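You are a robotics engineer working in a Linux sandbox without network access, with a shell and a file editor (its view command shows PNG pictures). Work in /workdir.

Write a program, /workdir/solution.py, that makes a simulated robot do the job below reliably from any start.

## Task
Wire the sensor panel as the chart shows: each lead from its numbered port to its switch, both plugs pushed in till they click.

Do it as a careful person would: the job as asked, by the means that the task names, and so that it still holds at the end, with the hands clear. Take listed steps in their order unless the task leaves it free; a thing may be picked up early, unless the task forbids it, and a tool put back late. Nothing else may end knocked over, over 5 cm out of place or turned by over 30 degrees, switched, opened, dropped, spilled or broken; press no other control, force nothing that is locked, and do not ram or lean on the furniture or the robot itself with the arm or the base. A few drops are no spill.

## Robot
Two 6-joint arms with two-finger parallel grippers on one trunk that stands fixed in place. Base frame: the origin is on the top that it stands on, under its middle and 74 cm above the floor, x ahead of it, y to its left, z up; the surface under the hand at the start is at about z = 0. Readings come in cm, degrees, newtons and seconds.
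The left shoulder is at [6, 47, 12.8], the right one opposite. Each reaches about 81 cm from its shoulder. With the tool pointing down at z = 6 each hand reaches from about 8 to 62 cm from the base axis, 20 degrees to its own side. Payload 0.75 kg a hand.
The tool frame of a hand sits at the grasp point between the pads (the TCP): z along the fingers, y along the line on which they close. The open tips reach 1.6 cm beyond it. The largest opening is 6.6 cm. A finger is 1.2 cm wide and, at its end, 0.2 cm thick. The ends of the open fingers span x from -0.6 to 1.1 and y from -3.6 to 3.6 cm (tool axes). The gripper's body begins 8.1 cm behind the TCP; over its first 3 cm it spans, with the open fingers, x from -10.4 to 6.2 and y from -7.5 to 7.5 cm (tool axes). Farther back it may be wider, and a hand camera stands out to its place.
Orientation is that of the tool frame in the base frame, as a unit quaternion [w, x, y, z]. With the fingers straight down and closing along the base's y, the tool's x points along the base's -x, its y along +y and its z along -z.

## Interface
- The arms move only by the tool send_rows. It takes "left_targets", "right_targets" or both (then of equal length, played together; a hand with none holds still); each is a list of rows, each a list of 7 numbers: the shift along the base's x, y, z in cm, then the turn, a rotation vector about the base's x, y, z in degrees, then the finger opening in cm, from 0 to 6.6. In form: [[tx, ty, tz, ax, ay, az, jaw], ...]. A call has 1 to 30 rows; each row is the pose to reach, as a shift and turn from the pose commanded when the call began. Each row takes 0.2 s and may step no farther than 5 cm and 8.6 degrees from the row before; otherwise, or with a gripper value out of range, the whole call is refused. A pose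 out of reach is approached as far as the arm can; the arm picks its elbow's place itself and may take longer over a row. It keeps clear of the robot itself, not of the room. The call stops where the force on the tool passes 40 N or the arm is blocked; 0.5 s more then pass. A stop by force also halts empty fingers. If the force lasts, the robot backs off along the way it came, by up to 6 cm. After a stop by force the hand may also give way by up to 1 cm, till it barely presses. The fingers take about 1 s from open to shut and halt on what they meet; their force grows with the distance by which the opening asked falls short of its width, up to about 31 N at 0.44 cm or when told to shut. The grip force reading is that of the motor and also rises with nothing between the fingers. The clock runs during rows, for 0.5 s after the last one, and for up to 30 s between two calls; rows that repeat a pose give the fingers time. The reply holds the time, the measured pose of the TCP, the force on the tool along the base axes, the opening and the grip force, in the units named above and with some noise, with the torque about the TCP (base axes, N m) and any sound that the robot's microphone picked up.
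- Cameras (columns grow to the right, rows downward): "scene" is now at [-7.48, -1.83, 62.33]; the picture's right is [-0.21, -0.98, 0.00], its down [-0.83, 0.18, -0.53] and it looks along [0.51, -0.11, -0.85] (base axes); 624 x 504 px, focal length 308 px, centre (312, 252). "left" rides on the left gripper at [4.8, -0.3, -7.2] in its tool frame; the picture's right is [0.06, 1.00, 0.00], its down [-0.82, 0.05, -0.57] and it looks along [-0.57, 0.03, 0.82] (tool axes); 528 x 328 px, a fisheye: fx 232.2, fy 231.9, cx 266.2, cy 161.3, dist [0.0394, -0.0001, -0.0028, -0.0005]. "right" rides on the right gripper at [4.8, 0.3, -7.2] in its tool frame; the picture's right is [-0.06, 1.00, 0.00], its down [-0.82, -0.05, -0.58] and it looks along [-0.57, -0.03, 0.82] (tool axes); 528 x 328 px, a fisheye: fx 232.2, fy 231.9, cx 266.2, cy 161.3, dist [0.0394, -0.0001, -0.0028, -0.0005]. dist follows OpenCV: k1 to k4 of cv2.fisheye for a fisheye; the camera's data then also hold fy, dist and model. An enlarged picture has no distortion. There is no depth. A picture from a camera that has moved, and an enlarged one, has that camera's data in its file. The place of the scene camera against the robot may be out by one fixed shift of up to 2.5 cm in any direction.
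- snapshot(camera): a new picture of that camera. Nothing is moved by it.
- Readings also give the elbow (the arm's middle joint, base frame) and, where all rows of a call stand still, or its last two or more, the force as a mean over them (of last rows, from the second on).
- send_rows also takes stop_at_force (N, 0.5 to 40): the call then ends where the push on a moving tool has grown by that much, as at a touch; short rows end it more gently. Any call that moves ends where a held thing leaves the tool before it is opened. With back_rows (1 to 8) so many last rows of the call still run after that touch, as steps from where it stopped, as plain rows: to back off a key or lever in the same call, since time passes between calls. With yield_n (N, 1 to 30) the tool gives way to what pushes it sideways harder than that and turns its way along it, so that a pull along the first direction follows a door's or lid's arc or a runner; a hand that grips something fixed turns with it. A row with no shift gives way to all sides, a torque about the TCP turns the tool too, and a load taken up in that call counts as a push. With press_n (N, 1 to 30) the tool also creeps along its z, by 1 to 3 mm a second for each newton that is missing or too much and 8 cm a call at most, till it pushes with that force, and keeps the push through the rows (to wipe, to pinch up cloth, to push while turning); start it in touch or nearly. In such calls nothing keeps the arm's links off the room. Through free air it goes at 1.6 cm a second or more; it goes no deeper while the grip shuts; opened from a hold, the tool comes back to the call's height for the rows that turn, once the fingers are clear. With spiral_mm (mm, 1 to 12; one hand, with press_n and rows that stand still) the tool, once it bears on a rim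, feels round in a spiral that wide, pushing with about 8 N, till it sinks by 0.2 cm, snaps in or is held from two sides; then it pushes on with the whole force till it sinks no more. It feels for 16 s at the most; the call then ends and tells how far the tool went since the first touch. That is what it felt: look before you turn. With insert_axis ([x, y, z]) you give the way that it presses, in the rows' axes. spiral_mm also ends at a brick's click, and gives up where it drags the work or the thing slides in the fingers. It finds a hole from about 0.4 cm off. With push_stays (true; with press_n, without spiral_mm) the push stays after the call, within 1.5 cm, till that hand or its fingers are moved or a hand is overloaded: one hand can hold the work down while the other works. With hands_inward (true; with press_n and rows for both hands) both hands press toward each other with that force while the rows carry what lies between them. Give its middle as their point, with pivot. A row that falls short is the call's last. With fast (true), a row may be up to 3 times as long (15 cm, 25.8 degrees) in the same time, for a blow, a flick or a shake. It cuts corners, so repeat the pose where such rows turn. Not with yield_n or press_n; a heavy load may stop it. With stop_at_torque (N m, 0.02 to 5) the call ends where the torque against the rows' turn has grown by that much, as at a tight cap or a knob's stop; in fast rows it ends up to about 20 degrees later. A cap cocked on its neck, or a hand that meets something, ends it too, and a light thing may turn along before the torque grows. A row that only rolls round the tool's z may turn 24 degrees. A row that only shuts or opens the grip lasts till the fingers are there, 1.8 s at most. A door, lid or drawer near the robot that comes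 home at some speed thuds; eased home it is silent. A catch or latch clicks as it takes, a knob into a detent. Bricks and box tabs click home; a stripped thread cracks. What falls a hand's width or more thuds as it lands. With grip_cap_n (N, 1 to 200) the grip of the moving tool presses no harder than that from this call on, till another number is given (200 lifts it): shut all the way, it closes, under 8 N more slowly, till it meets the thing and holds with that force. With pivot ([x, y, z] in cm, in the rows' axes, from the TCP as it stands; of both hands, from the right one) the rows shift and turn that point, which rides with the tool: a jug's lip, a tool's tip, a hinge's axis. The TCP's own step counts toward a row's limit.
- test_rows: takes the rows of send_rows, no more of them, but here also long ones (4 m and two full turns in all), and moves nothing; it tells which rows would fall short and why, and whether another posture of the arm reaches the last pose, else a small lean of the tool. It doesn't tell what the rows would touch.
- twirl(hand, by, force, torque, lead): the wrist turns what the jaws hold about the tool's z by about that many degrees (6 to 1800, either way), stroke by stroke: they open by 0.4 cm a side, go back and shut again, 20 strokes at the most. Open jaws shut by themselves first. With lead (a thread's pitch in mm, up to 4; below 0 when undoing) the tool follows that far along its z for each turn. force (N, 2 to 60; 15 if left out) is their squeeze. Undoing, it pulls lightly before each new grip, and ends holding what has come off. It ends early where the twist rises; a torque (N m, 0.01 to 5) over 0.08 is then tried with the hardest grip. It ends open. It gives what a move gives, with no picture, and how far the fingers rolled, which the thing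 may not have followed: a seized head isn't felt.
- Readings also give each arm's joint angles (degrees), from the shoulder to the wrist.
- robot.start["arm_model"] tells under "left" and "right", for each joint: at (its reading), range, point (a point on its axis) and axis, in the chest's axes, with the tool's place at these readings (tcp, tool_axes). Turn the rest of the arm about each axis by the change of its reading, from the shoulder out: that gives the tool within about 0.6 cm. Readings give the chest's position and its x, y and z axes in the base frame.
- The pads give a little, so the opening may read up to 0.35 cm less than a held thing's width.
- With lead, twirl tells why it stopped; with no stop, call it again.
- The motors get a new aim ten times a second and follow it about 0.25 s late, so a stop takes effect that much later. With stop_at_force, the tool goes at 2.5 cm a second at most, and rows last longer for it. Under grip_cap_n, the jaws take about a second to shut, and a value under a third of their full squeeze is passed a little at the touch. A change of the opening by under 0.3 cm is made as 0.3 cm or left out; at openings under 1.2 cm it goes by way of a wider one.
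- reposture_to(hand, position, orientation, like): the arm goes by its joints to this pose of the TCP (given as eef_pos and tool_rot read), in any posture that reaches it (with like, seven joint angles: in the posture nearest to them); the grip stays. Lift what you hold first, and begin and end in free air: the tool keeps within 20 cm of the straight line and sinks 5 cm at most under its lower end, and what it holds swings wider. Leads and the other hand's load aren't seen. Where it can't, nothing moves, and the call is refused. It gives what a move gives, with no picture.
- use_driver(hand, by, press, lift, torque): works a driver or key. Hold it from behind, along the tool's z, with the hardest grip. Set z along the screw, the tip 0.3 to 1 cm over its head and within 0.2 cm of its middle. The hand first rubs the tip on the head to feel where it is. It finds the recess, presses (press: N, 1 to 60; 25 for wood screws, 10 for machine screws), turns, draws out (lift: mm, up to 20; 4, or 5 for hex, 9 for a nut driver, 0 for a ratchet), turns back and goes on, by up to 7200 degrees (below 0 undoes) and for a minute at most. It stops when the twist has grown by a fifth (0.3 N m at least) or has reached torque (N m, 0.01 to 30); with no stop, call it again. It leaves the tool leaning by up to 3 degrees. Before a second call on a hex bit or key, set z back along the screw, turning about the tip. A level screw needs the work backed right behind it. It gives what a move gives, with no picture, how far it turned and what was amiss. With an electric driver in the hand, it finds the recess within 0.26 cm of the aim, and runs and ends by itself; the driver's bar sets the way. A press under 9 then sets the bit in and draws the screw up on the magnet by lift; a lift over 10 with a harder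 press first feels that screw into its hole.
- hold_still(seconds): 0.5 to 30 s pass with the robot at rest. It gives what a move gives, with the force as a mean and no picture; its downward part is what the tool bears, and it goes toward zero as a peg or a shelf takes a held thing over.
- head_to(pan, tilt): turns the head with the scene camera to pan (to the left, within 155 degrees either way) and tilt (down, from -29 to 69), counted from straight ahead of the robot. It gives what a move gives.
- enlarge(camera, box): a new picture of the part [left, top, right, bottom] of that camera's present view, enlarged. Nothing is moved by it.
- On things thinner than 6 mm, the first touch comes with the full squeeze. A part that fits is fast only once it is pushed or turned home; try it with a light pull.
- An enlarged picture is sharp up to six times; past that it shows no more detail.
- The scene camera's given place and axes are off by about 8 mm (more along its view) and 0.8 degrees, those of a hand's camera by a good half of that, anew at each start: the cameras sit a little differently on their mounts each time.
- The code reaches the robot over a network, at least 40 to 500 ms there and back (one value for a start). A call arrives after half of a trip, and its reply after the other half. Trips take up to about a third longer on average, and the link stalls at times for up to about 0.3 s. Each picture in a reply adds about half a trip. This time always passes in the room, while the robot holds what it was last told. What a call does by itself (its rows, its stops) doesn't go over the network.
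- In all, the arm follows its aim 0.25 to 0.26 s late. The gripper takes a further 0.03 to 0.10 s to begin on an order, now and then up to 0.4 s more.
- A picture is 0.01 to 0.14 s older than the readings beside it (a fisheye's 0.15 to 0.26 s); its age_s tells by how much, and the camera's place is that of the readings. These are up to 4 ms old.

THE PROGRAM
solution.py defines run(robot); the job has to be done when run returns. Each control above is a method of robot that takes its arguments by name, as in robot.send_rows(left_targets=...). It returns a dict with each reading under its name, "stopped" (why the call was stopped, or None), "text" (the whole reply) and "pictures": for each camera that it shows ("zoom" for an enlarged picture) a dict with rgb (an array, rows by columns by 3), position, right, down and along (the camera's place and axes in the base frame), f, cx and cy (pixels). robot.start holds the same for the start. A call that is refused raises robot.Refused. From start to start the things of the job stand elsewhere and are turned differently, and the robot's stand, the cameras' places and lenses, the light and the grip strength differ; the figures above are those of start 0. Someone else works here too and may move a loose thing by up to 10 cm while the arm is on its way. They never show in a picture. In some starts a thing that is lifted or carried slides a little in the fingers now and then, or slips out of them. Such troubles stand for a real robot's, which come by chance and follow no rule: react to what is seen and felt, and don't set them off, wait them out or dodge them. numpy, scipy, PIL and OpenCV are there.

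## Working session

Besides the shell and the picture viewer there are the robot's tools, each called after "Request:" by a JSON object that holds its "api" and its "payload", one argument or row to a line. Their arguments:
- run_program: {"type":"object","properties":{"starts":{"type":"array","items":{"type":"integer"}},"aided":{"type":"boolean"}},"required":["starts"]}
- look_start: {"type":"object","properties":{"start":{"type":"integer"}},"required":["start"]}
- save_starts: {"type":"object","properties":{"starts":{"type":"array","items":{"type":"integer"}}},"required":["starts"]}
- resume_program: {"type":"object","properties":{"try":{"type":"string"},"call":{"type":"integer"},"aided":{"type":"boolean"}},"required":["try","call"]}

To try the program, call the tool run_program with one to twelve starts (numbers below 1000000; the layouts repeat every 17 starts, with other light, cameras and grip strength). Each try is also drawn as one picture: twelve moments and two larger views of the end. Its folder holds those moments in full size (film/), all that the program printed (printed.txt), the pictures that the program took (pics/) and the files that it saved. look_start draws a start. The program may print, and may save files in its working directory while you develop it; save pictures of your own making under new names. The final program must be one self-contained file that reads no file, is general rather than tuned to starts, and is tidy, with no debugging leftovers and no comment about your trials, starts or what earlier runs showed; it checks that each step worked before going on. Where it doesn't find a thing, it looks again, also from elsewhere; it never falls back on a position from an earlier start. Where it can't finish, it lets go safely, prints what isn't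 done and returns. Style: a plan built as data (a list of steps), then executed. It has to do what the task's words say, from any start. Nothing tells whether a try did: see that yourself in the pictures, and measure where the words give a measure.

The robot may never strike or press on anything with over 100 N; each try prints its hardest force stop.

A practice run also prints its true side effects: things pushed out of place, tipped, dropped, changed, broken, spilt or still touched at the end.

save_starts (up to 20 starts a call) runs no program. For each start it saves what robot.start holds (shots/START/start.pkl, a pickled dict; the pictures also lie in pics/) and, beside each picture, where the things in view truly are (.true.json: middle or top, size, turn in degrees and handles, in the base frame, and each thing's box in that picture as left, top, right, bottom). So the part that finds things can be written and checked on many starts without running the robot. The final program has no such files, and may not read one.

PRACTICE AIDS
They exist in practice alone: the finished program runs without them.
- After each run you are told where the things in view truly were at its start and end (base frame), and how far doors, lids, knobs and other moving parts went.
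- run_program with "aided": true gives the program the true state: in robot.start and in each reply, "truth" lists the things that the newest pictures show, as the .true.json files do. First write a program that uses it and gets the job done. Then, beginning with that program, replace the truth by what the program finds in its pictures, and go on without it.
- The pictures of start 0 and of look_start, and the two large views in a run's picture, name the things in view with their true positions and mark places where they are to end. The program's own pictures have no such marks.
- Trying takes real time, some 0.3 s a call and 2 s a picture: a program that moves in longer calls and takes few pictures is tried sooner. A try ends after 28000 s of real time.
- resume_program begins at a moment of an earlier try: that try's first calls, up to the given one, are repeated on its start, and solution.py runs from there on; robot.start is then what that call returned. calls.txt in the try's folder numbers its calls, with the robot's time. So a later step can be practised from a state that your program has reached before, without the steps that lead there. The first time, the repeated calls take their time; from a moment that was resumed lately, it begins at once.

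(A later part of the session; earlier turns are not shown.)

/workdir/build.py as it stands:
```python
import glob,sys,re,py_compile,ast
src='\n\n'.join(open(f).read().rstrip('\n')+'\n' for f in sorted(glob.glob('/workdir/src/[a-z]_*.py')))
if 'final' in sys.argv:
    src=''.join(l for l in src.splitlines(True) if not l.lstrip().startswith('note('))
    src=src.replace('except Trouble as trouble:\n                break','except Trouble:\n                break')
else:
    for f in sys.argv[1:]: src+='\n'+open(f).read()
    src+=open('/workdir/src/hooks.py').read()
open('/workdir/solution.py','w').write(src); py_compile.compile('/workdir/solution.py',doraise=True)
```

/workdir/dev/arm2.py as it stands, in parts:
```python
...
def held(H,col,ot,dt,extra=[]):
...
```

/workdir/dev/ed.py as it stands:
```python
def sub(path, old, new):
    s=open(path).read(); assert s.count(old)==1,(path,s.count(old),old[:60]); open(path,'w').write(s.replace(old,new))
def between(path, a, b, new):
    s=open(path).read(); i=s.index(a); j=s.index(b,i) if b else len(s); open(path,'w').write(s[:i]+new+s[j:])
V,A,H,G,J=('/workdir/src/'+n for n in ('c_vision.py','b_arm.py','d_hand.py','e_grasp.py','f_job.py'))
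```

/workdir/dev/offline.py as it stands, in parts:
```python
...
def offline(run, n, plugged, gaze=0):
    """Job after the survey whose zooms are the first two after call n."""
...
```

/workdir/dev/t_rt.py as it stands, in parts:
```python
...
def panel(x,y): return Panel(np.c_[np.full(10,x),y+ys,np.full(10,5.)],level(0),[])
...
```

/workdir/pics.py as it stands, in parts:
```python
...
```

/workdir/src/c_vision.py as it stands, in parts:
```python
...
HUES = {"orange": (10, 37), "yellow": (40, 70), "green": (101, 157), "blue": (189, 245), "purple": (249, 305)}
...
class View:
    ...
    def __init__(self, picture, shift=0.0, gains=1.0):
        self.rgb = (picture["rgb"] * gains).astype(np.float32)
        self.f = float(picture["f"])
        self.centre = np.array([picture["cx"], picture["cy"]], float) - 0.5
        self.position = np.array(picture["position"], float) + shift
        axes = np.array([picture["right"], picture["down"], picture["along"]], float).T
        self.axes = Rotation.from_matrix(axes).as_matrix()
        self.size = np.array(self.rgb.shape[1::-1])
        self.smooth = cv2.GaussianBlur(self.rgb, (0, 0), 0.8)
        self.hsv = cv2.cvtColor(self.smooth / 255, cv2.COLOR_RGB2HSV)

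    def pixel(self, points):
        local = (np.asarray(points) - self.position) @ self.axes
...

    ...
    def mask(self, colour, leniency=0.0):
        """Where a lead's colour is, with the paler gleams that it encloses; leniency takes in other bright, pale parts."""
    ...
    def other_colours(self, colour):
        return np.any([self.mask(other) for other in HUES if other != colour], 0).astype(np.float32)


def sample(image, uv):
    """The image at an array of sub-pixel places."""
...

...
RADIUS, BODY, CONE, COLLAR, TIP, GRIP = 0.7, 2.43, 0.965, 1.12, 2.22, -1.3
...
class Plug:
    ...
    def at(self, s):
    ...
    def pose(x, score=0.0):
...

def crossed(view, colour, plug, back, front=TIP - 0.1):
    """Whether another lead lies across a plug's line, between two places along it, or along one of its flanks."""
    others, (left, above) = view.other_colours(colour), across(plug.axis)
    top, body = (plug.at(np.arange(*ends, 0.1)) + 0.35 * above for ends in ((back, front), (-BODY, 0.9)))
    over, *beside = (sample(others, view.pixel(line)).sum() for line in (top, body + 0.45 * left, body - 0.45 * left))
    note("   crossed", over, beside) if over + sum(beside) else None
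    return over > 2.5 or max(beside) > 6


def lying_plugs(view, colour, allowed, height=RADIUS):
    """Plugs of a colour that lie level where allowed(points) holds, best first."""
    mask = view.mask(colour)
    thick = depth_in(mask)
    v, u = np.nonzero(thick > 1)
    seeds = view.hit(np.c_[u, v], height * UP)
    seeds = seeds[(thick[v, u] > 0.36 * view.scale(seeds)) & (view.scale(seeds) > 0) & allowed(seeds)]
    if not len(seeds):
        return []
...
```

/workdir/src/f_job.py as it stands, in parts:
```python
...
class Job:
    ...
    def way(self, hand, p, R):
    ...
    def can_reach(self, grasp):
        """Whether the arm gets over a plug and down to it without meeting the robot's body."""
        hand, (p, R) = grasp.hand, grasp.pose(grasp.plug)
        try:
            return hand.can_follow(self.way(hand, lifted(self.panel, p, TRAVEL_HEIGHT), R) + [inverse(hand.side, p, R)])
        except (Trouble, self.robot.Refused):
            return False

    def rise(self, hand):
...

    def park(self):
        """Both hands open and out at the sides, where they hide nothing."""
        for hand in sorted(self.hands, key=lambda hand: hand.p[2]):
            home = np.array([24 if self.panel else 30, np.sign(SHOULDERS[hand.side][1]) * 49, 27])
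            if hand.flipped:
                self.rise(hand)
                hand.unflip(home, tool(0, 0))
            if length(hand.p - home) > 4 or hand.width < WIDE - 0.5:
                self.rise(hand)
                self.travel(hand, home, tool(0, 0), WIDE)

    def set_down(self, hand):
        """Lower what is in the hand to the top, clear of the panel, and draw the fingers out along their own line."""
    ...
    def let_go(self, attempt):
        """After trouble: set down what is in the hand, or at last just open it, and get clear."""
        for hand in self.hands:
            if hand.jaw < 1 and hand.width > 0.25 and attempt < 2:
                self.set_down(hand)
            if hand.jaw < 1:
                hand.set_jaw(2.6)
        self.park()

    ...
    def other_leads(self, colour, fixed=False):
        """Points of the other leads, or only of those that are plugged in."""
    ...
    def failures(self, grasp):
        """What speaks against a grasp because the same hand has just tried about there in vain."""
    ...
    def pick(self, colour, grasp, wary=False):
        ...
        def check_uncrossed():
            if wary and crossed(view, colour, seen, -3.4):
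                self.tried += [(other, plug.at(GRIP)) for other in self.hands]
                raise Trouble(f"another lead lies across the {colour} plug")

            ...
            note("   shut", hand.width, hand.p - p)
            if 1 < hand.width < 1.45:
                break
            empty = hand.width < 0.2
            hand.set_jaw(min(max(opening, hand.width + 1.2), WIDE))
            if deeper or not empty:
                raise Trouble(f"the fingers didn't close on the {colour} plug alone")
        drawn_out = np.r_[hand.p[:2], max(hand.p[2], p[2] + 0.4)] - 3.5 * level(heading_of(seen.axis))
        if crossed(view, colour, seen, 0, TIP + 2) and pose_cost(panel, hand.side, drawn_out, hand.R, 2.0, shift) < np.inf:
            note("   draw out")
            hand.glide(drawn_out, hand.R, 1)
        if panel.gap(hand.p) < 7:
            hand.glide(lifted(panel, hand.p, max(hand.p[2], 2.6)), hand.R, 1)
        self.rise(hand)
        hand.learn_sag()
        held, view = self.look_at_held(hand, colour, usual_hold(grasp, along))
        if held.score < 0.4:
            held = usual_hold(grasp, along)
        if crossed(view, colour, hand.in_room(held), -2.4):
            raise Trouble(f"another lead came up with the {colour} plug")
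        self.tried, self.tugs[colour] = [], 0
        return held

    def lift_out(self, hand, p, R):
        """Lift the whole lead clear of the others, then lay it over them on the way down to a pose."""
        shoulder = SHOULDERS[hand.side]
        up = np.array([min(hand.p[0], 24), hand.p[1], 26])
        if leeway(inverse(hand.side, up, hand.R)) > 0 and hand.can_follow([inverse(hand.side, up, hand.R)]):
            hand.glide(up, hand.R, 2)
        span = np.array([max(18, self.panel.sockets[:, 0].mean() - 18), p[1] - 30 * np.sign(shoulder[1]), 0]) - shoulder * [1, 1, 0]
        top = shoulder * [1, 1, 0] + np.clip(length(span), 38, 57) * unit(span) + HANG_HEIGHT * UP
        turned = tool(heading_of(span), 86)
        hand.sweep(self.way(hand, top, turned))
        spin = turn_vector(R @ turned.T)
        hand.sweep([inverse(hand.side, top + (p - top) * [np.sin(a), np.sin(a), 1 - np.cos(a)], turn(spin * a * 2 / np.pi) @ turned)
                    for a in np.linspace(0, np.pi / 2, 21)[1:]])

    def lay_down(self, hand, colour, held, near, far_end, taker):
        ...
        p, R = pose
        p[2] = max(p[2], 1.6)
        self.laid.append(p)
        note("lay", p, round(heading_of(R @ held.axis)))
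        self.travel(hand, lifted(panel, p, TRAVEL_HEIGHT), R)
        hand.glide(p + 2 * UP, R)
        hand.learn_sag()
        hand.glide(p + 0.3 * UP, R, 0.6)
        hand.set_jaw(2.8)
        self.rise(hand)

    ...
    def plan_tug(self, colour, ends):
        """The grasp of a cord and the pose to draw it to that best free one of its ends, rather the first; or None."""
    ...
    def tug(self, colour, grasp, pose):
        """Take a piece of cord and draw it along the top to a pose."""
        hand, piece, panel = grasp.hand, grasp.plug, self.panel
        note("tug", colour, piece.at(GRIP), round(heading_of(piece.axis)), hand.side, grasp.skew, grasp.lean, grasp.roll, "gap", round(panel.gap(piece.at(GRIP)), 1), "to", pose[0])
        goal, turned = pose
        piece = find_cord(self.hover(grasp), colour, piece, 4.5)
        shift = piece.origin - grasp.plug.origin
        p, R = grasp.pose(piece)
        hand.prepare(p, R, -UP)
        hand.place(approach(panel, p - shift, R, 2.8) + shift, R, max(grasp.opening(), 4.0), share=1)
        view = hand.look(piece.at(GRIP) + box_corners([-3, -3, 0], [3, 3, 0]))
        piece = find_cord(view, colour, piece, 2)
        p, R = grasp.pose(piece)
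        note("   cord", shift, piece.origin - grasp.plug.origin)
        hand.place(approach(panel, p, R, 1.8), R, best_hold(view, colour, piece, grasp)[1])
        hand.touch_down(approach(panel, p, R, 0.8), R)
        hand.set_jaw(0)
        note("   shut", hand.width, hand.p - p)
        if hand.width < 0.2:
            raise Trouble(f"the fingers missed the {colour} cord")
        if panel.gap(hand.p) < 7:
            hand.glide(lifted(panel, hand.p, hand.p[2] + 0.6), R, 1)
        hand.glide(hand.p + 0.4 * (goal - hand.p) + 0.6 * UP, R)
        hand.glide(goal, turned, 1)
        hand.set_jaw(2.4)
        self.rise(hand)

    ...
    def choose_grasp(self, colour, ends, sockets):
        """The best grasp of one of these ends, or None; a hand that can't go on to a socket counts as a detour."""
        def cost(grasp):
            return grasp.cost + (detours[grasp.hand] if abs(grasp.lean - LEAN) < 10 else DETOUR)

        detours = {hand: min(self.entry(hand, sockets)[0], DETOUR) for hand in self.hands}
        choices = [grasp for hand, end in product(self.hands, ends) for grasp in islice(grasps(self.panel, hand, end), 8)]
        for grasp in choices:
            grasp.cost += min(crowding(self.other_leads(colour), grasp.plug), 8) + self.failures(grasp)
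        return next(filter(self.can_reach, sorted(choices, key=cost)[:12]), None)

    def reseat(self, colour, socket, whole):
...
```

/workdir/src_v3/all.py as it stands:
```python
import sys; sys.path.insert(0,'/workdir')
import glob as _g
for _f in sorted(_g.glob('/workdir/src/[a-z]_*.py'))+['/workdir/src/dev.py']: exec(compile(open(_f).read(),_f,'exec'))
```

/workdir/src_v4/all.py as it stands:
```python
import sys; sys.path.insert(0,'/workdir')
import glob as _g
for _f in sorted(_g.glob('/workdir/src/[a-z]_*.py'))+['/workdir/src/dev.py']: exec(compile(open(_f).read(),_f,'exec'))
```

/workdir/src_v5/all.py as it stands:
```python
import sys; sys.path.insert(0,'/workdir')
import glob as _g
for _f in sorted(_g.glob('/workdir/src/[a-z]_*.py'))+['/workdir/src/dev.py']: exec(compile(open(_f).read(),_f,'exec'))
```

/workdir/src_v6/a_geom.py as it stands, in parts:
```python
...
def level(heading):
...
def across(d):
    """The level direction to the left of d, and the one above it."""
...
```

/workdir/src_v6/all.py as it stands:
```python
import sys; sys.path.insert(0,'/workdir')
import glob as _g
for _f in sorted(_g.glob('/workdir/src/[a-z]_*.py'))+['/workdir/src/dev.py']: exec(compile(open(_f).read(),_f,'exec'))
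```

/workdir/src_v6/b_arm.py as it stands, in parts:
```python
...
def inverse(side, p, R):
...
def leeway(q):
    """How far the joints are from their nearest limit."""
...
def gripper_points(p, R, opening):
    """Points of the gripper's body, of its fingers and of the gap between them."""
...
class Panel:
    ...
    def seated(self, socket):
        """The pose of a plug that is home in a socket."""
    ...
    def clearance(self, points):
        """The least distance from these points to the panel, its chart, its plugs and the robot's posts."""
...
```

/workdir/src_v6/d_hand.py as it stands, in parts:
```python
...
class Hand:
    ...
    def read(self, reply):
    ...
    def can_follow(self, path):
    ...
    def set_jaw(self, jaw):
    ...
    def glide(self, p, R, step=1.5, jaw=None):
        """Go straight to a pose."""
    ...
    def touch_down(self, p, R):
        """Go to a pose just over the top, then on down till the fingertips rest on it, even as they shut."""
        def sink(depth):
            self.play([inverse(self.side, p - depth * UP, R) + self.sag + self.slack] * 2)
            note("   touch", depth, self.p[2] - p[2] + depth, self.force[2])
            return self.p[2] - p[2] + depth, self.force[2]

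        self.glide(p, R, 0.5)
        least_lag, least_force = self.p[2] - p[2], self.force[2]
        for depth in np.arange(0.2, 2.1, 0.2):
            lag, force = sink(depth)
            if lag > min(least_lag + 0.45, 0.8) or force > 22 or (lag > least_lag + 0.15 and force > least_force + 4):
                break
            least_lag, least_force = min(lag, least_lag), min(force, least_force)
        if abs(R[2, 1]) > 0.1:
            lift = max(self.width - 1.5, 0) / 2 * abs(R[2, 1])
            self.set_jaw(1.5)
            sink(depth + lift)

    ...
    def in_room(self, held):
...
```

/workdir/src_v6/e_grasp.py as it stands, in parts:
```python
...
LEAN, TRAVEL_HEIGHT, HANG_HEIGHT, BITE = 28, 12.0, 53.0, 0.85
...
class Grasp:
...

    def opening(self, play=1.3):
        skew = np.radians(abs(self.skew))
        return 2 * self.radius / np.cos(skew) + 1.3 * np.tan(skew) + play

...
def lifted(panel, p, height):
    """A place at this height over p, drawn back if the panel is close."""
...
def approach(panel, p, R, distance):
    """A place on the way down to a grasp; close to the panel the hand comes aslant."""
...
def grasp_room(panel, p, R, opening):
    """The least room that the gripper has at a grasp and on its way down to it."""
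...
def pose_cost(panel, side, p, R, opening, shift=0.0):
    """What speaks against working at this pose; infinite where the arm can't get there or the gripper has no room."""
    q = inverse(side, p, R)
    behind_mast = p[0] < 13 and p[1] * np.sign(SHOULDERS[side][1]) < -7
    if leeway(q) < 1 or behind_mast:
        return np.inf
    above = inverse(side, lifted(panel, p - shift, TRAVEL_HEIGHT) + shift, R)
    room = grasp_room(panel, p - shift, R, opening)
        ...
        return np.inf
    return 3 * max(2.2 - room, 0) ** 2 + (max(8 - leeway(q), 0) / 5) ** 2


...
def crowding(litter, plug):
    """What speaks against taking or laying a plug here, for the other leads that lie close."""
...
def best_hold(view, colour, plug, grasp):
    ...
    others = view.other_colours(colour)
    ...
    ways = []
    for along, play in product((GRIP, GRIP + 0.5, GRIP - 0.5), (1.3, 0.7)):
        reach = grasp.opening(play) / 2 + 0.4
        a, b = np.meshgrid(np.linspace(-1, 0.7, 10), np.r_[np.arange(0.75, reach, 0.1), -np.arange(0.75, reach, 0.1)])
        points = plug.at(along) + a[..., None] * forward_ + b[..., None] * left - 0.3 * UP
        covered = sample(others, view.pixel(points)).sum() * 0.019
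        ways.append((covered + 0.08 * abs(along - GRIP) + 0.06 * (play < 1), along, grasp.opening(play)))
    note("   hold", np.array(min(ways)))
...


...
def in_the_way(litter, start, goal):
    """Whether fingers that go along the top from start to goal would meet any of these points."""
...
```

```bash
cd /workdir; cat > /tmp/e2.py <<'EOF'
exec(open('dev/ed.py').read())
between(V,'def crossed(','def lying_plugs(','''def covered(view, colour, plug, back, front, aside=0.0):
    """How much of a line along the top of a plug, between two places, shows the colour of other leads."""
    left, above = across(plug.axis)
    line = plug.at(np.arange(back, front, 0.1)) + 0.35 * above + aside * left
    return 0.1 * sample(view.other_colours(colour), view.pixel(line)).sum()


def crossed(view, colour, plug, back):
    """Whether another lead lies across a plug, between its tip and a place along it, or along one of its flanks."""
    flanks = (covered(view, colour, plug, -BODY, 0.9, aside) for aside in (-0.45, 0.45))
    return covered(view, colour, plug, back, TIP - 0.1) > 0.25 or max(flanks) > 0.6


''')
sub(V,'''        return np.any([self.mask(other) for other in HUES if other != colour], 0).astype(np.float32)
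''','''        self.masks = self.masks or {other: self.mask(other) for other in HUES}
        return np.any([mask for other, mask in self.masks.items() if other != colour], 0).astype(np.float32)
''')
sub(V,'''        self.hsv = cv2.cvtColor(self.smooth / 255, cv2.COLOR_RGB2HSV)
''','''        self.hsv = cv2.cvtColor(self.smooth / 255, cv2.COLOR_RGB2HSV)
        self.masks = {}
''')
sub(G,'''    def opening(self, play=1.3):
        skew = np.radians(abs(self.skew))
''','''    def opening(self, narrow=False):
        """The opening with which the fingers come down; in a socket a plug has close neighbours."""
        skew, play = np.radians(abs(self.skew)), 0.7 if narrow or self.plug.origin[2] > 3 else 1.3
''')
sub(G,'''    for along, play in product((GRIP, GRIP + 0.5, GRIP - 0.5), (1.3, 0.7)):
        reach = grasp.opening(play) / 2 + 0.4''','''    for along, narrow in product((GRIP, GRIP + 0.5, GRIP - 0.5), (False, True)):
        reach = grasp.opening(narrow) / 2 + 0.4''')
sub(G,'''        covered = sample(others, view.pixel(points)).sum() * 0.019
        ways.append((covered + 0.08 * abs(along - GRIP) + 0.06 * (play < 1), along, grasp.opening(play)))''',
'''        area = sample(others, view.pixel(points)).sum() * 0.019
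        ways.append((area + 0.08 * abs(along - GRIP) + 0.06 * narrow, along, grasp.opening(narrow)))''')
sub(G,'''    return 3 * max(2.2 - room, 0) ** 2 + (max(8 - leeway(q), 0) / 5) ** 2
''','''    return 3 * max(2.2 - room, 0) ** 2 + (max(8 - leeway(q), 0) / 5) ** 2 + max(2 - p[0], 0)
''')
sub(H,'''            if lag > min(least_lag + 0.45, 0.8) or force > 22 or (lag > least_lag + 0.15 and force > least_force + 4):
''','''            if lag > min(least_lag + 0.45, 0.8) or force > 22 or (lag > least_lag + 0.15 and force > min(least_force + 4, 11)):
''')
sub(H,'''        if abs(R[2, 1]) > 0.1:
            lift''','''        if force > 15:
            sink(depth - 0.2)
        elif abs(R[2, 1]) > 0.1:
            lift''')
sub(J,'''        try:
            return hand.can_follow(self.way(hand, lifted(self.panel, p, TRAVEL_HEIGHT), R) + [inverse(hand.side, p, R)])
''','''        down = [inverse(hand.side, place, R) for place in (lifted(self.panel, p, p[2] + 6.3), approach(self.panel, p, R, 2.8), p)]
        try:
            return hand.can_follow(self.way(hand, lifted(self.panel, p, TRAVEL_HEIGHT), R) + down)
''')
sub(J,'''    def park(self):
''','''    def climb(self, hand):
        """Go as high as the arm easily can, so that other leads slip off before the hand goes sideways."""
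        self.rise(hand)
        for height in (26, 19):
            up = np.array([min(hand.p[0], 24), hand.p[1], height])
            q = inverse(hand.side, up, hand.R)
            if hand.p[2] < height - 2 and leeway(q) > 0 and hand.can_follow([q]):
                hand.glide(up, hand.R, 2)

    def sidestep(self, hand):
        """Get a hand away from a part of the robot's body that keeps it from rising."""
        def free(*places):
            return hand.can_follow([inverse(hand.side, p, hand.R) for p in places])

        if not free(hand.p + 3 * UP):
            for p in sorted(hand.p + 4 * level(np.arange(0, 360, 45)) + UP, key=length, reverse=True):
                if self.panel.clearance(gripper_points(p, hand.R, hand.jaw)) > 0.5 and free(p, p + 3 * UP):
                    return hand.glide(p, hand.R)

    def park(self):
''')
sub(J,'''        for hand in self.hands:
            if hand.jaw < 1 and hand.width > 0.25 and attempt < 2:
                self.set_down(hand)
            if hand.jaw < 1:
                hand.set_jaw(2.6)
''','''        for hand in self.hands if self.panel else ():
            if attempt:
                self.sidestep(hand)
            if hand.jaw < 1 and hand.width > 0.25 and attempt < 2:
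                self.set_down(hand)
            if hand.jaw < 1:
                hand.set_jaw(2.6)
            if attempt < 2:
                self.climb(hand)
''')
sub(J,'''        if crossed(view, colour, seen, 0, TIP + 2) and pose_cost(panel, hand.side, drawn_out, hand.R, 2.0, shift) < np.inf:
''','''        tip_caught = covered(view, colour, seen, 0, TIP + 2) > 0.25 > covered(view, colour, seen, -6, -BODY)
        if tip_caught and pose_cost(panel, hand.side, drawn_out, hand.R, 2.0, shift) < np.inf:
''')
sub(J,'''        if crossed(view, colour, hand.in_room(held), -2.4):''','''        if crossed(view, colour, hand.in_room(held), -BODY if held.score else -BODY - CONE):''')
sub(J,'''            if wary and crossed(view, colour, seen, -3.4):''','''            if wary and crossed(view, colour, seen, -BODY - CONE):''')
sub(J,'''        up = np.array([min(hand.p[0], 24), hand.p[1], 26])
        if leeway(inverse(hand.side, up, hand.R)) > 0 and hand.can_follow([inverse(hand.side, up, hand.R)]):
            hand.glide(up, hand.R, 2)
        span''','''        self.climb(hand)
        span''')
sub(J,'''        hand.set_jaw(2.8)
        self.rise(hand)''','''        hand.set_jaw(2.8)
        self.climb(hand)''')
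sub(J,'''        hand.set_jaw(2.4)
        self.rise(hand)''','''        hand.set_jaw(2.4)
        self.climb(hand)''')
sub(J,'''        for grasp in choices:
            grasp.cost += min(crowding(self.other_leads(colour), grasp.plug), 8) + self.failures(grasp)
''','''        for grasp in choices:
            buried = len(sockets) > 1 and in_the_way(self.other_leads(colour, fixed=True), grasp.plug.at(-2), grasp.plug.at(-9))
            grasp.cost += min(crowding(self.other_leads(colour), grasp.plug) + 7 * buried, 9) + self.failures(grasp)
''')
EOF
python3 /tmp/e2.py && python3 build.py; grep -n "opening(" src/*.py | cut -c1-170; grep -n "Grasp(" src/*.py | cut -c1-170; cat dev/offline.py
```

```text
src/e_grasp.py:20:    def opening(self, narrow=False):
src/e_grasp.py:77:        grasp.cost = awkwardness(*way) + pose_cost(panel, hand.side, *grasp.pose(plug), grasp.opening(), shift)
src/e_grasp.py:141:        reach = grasp.opening(narrow) / 2 + 0.4
src/e_grasp.py:145:        ways.append((area + 0.08 * abs(along - GRIP) + 0.06 * narrow, along, grasp.opening(narrow)))
src/f_job.py:270:            return leeway(q) > 0 and grasp_room(panel, p - shift, R, other.opening()) > 0.3 and hand.can_follow([q])
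src/f_job.py:297:        hand.place(approach(panel, p - shift, R, 2.8) + shift, R, max(grasp.opening(), 4.0), share=1)
src/f_job.py:433:        hand.place(approach(panel, p - shift, R, 2.8) + shift, R, max(grasp.opening(), 4.0), share=1)
src/e_grasp.py:76:        grasp = Grasp(hand, *way, plug, radius)
src/e_grasp.py:85:    return sum(pose_cost(panel, hand.side, *Grasp(hand, skew, LEAN, 0).pose(plug), 3.0) for skew in (0, -15, 15))
src/e_grasp.py:90:    ways = [Grasp(hand, *way) for way in WAYS[:30:3]]
src/e_grasp.py:105:    p, R = Grasp(grasp.hand, 0, grasp.lean, grasp.roll).pose(plug, along)
src/e_grasp.py:117:    held = held or usual_hold(Grasp(hand, 0, LEAN, 0))
exec(open('/workdir/src/all.py').read())
import pics,pickle,re,glob
class FakeRobot:
    class Refused(Exception): pass
    def __init__(s): s.start=pickle.load(open(sorted(glob.glob('/workdir/shots/*/start.pkl'))[0],'rb'))
def offline(run, n, plugged, gaze=0):
    """Job after the survey whose zooms are the first two after call n."""
    log=open(pics.folder(run)+'/log.txt').read()
    m=re.search(r"wiring (\{.*\}) \[(.*)\] (\S+)",log); wiring=eval(m[1]); first=np.array(m[2].split(),float); normal=level(float(m[3]))
    shift=np.array(re.search(r"scene shift \[(.*?)\]",log)[1].split(),float)
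    job=Job(FakeRobot()); job.wiring=wiring
    ys=np.array([0,8,16.5,19.9,23.3,30.1,33.5,42,49.5,57])
    job.panel=Panel(first+shift-np.outer(ys,across(normal)[0]),normal,None); job.panel.plugged=dict(plugged)
    T=pics.table(run); ks=[k for k in sorted(T) if k>n][:2]
    views=[View(pics.picture(run,k),shift) for k in ks]
    job.park=lambda:None; job.turn_head=lambda g:None; job.first_gaze=0; job.zoom=lambda a,b:views.pop(0); job.can_reach=lambda g:True; job.check_seating=lambda measure:None
    job.survey(1)
    return job
BGR=dict(orange=(0,128,255),yellow=(0,200,200),green=(0,160,0),blue=(255,80,0),purple=(200,0,160))
def topmap(job,marks=()):
    im=np.full((330,620,3),255,np.uint8); P=lambda p:(int(310-6*p[1]),int(320-6*p[0]))
    for g in range(-50,51,10):
        cv2.line(im,P((0,g)),P((50,g)),(225,)*3); cv2.line(im,P((g,-50)),P((g,50)),(225,)*3)
    for c,pts in job.cords.items():
        for p in pts: cv2.circle(im,P(p),1,BGR[c],-1)
    for s in job.panel.sockets: cv2.circle(im,P(s),3,(0,0,0),1)
    for m in marks: cv2.drawMarker(im,P(m),(0,0,0),cv2.MARKER_TILTED_CROSS,8)
    return im
from PIL import Image
def first_pic(r,s):
    run=pics.folder(r); j=json.load(open(f'{run}/pics/000_{s}.json')); j['rgb']=np.array(Image.open(f'{run}/pics/000_{s}.png').convert('RGB')); return j
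def true_panel(r):
    log=open(pics.folder(r)+'/log.txt').read(); T=pics.table(r); g=View(first_pic(r,'scene')).gains()
    m=re.search(r"\[(\d+)\] wiring (\{.*\}) \[(.*)\] (\S+)",log); n=int(m[1]); f0=np.array(m[3].split(),float)
    vs=[View(pics.picture(r,k),0,g) for k in (n-2,n-1)]
    found,normal=find_sockets(vs,f0+[0,-25,2]); shift=np.array(re.search(r"scene shift \[(.*?)\]",log)[1].split(),float)
    return Panel(np.array([c for c,_ in found])+shift,normal,None),shift,g
```

```bash
cd /workdir; cat > /tmp/t1.py <<'EOF'
exec(open('/workdir/dev/offline.py').read())
P={0:'yellow',1:'orange',2:'orange',3:'green',4:'yellow',5:'purple',6:'blue',7:'green',8:'blue',9:'purple'}
for run,n in (('044_start77',332),('044_start85',428),('044_start84',32)):
    job=offline(run,n,{})
    for s in P:
        job.panel.plugged={k:v for k,v in P.items() if k!=s}
        g=job.choose_grasp(P[s],[job.panel.seated(s)],[s])
        print(run,s,g and (g.hand.side,g.skew,g.lean,g.roll,round(g.cost,1),round(grasp_room(job.panel,*g.pose(g.plug),g.opening()),2)))
job=offline('044_start77',332,{k:P[k] for k in (3,5,6,7,8,9)})
ends=job.ends('orange',1)
for e in ends:
    g=job.choose_grasp('orange',[e],[1,2]); print(e.origin,g and (g.hand.side,g.skew,g.lean,g.roll,g.cost))
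t=job.plan_tug('orange',ends); print(t and (t[0].plug.origin,t[0].hand.side,t[1][0]))
job=offline('044_start85',428,{k:P[k] for k in (1,2,3,5,6,7,8,9)})
ends=job.ends('yellow',0)
for e in ends:
    g=job.choose_grasp('yellow',[e],[0,4]); print(e.origin,g and (g.hand.side,g.skew,g.lean,g.roll,g.cost))
t=job.plan_tug('yellow',ends); print(t and (t[0].plug.origin,t[0].hand.side,t[1][0]))
EOF
python3 /tmp/t1.py
```

```text
044_start77 0 ('left', 0, 28, 0, np.float64(1.0), np.float64(1.63))
044_start77 1 ('left', 0, 28, 0, np.float64(1.0), np.float64(1.63))
044_start77 2 ('left', -10, 28, -8, np.float64(4.3), np.float64(1.19))
044_start77 3 ('left', 0, 28, 0, np.float64(6.1), np.float64(0.77))
044_start77 4 ('left', 10, 28, 8, np.float64(7.5), np.float64(1.19))
044_start77 5 ('left', -10, 28, -8, np.float64(11.0), np.float64(1.19))
044_start77 6 ('right', 10, 28, 8, np.float64(7.4), np.float64(1.19))
044_start77 7 ('right', 0, 28, 0, np.float64(1.0), np.float64(1.63))
044_start77 8 ('right', 0, 28, 0, np.float64(1.0), np.float64(1.63))
044_start77 9 ('right', 0, 28, 0, np.float64(1.0), np.float64(1.63))
044_start85 0 ('left', 0, 28, 0, np.float64(1.0), np.float64(1.63))
044_start85 1 ('left', 0, 28, 0, np.float64(1.0), np.float64(1.63))
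044_start85 2 ('left', -10, 28, -8, np.float64(4.2), np.float64(1.19))
044_start85 3 ('right', 0, 28, 0, np.float64(6.7), np.float64(0.77))
044_start85 4 ('right', 10, 28, 8, np.float64(4.2), np.float64(1.19))
044_start85 5 ('right', -10, 28, -8, np.float64(4.2), np.float64(1.19))
044_start85 6 ('right', 10, 28, 8, np.float64(4.3), np.float64(1.19))
044_start85 7 ('right', 0, 28, 0, np.float64(1.0), np.float64(1.63))
044_start85 8 ('right', 0, 28, 0, np.float64(1.0), np.float64(1.63))
044_start85 9 ('right', 0, 28, 0, np.float64(1.0), np.float64(1.63))
044_start84 0 ('left', 0, 28, 0, np.float64(4.6), np.float64(1.63))
044_start84 1 ('left', 0, 28, 0, np.float64(1.0), np.float64(1.63))
044_start84 2 ('left', -10, 28, -8, np.float64(4.2), np.float64(1.19))
044_start84 3 ('left', 0, 28, 0, np.float64(10.1), np.float64(0.77))
044_start84 4 ('left', 10, 28, 8, np.float64(8.3), np.float64(1.19))
044_start84 5 ('left', -10, 28, -8, np.float64(7.6), np.float64(1.19))
044_start84 6 ('right', 10, 28, 8, np.float64(6.6), np.float64(1.19))
044_start84 7 ('right', 0, 28, 0, np.float64(1.1), np.float64(1.63))
044_start84 8 ('right', 0, 28, 0, np.float64(1.0), np.float64(1.63))
044_start84 9 ('right', 0, 28, 0, np.float64(1.0), np.float64(1.63))
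[14.61 35.8   0.7 ] ('left', -20, 35, 8, np.float64(2.987239172360618))
[ 20.88 -13.16   0.7 ] ('left', 0, 28, 0, 8.242754482000539)
(array([18.47, -3.  ,  0.7 ]), 'right', array([11.03,  2.84,  2.64]))
[-11.85  10.75   0.7 ] ('left', -10, 28, -8, np.float64(14.430737815922102))
[  7.25 -33.18   0.7 ] ('right', 10, 35, -15, np.float64(3.6951556335257245))
(array([  3.29, -16.21,   0.7 ]), 'right', array([19.08, -3.14,  2.64]))
```

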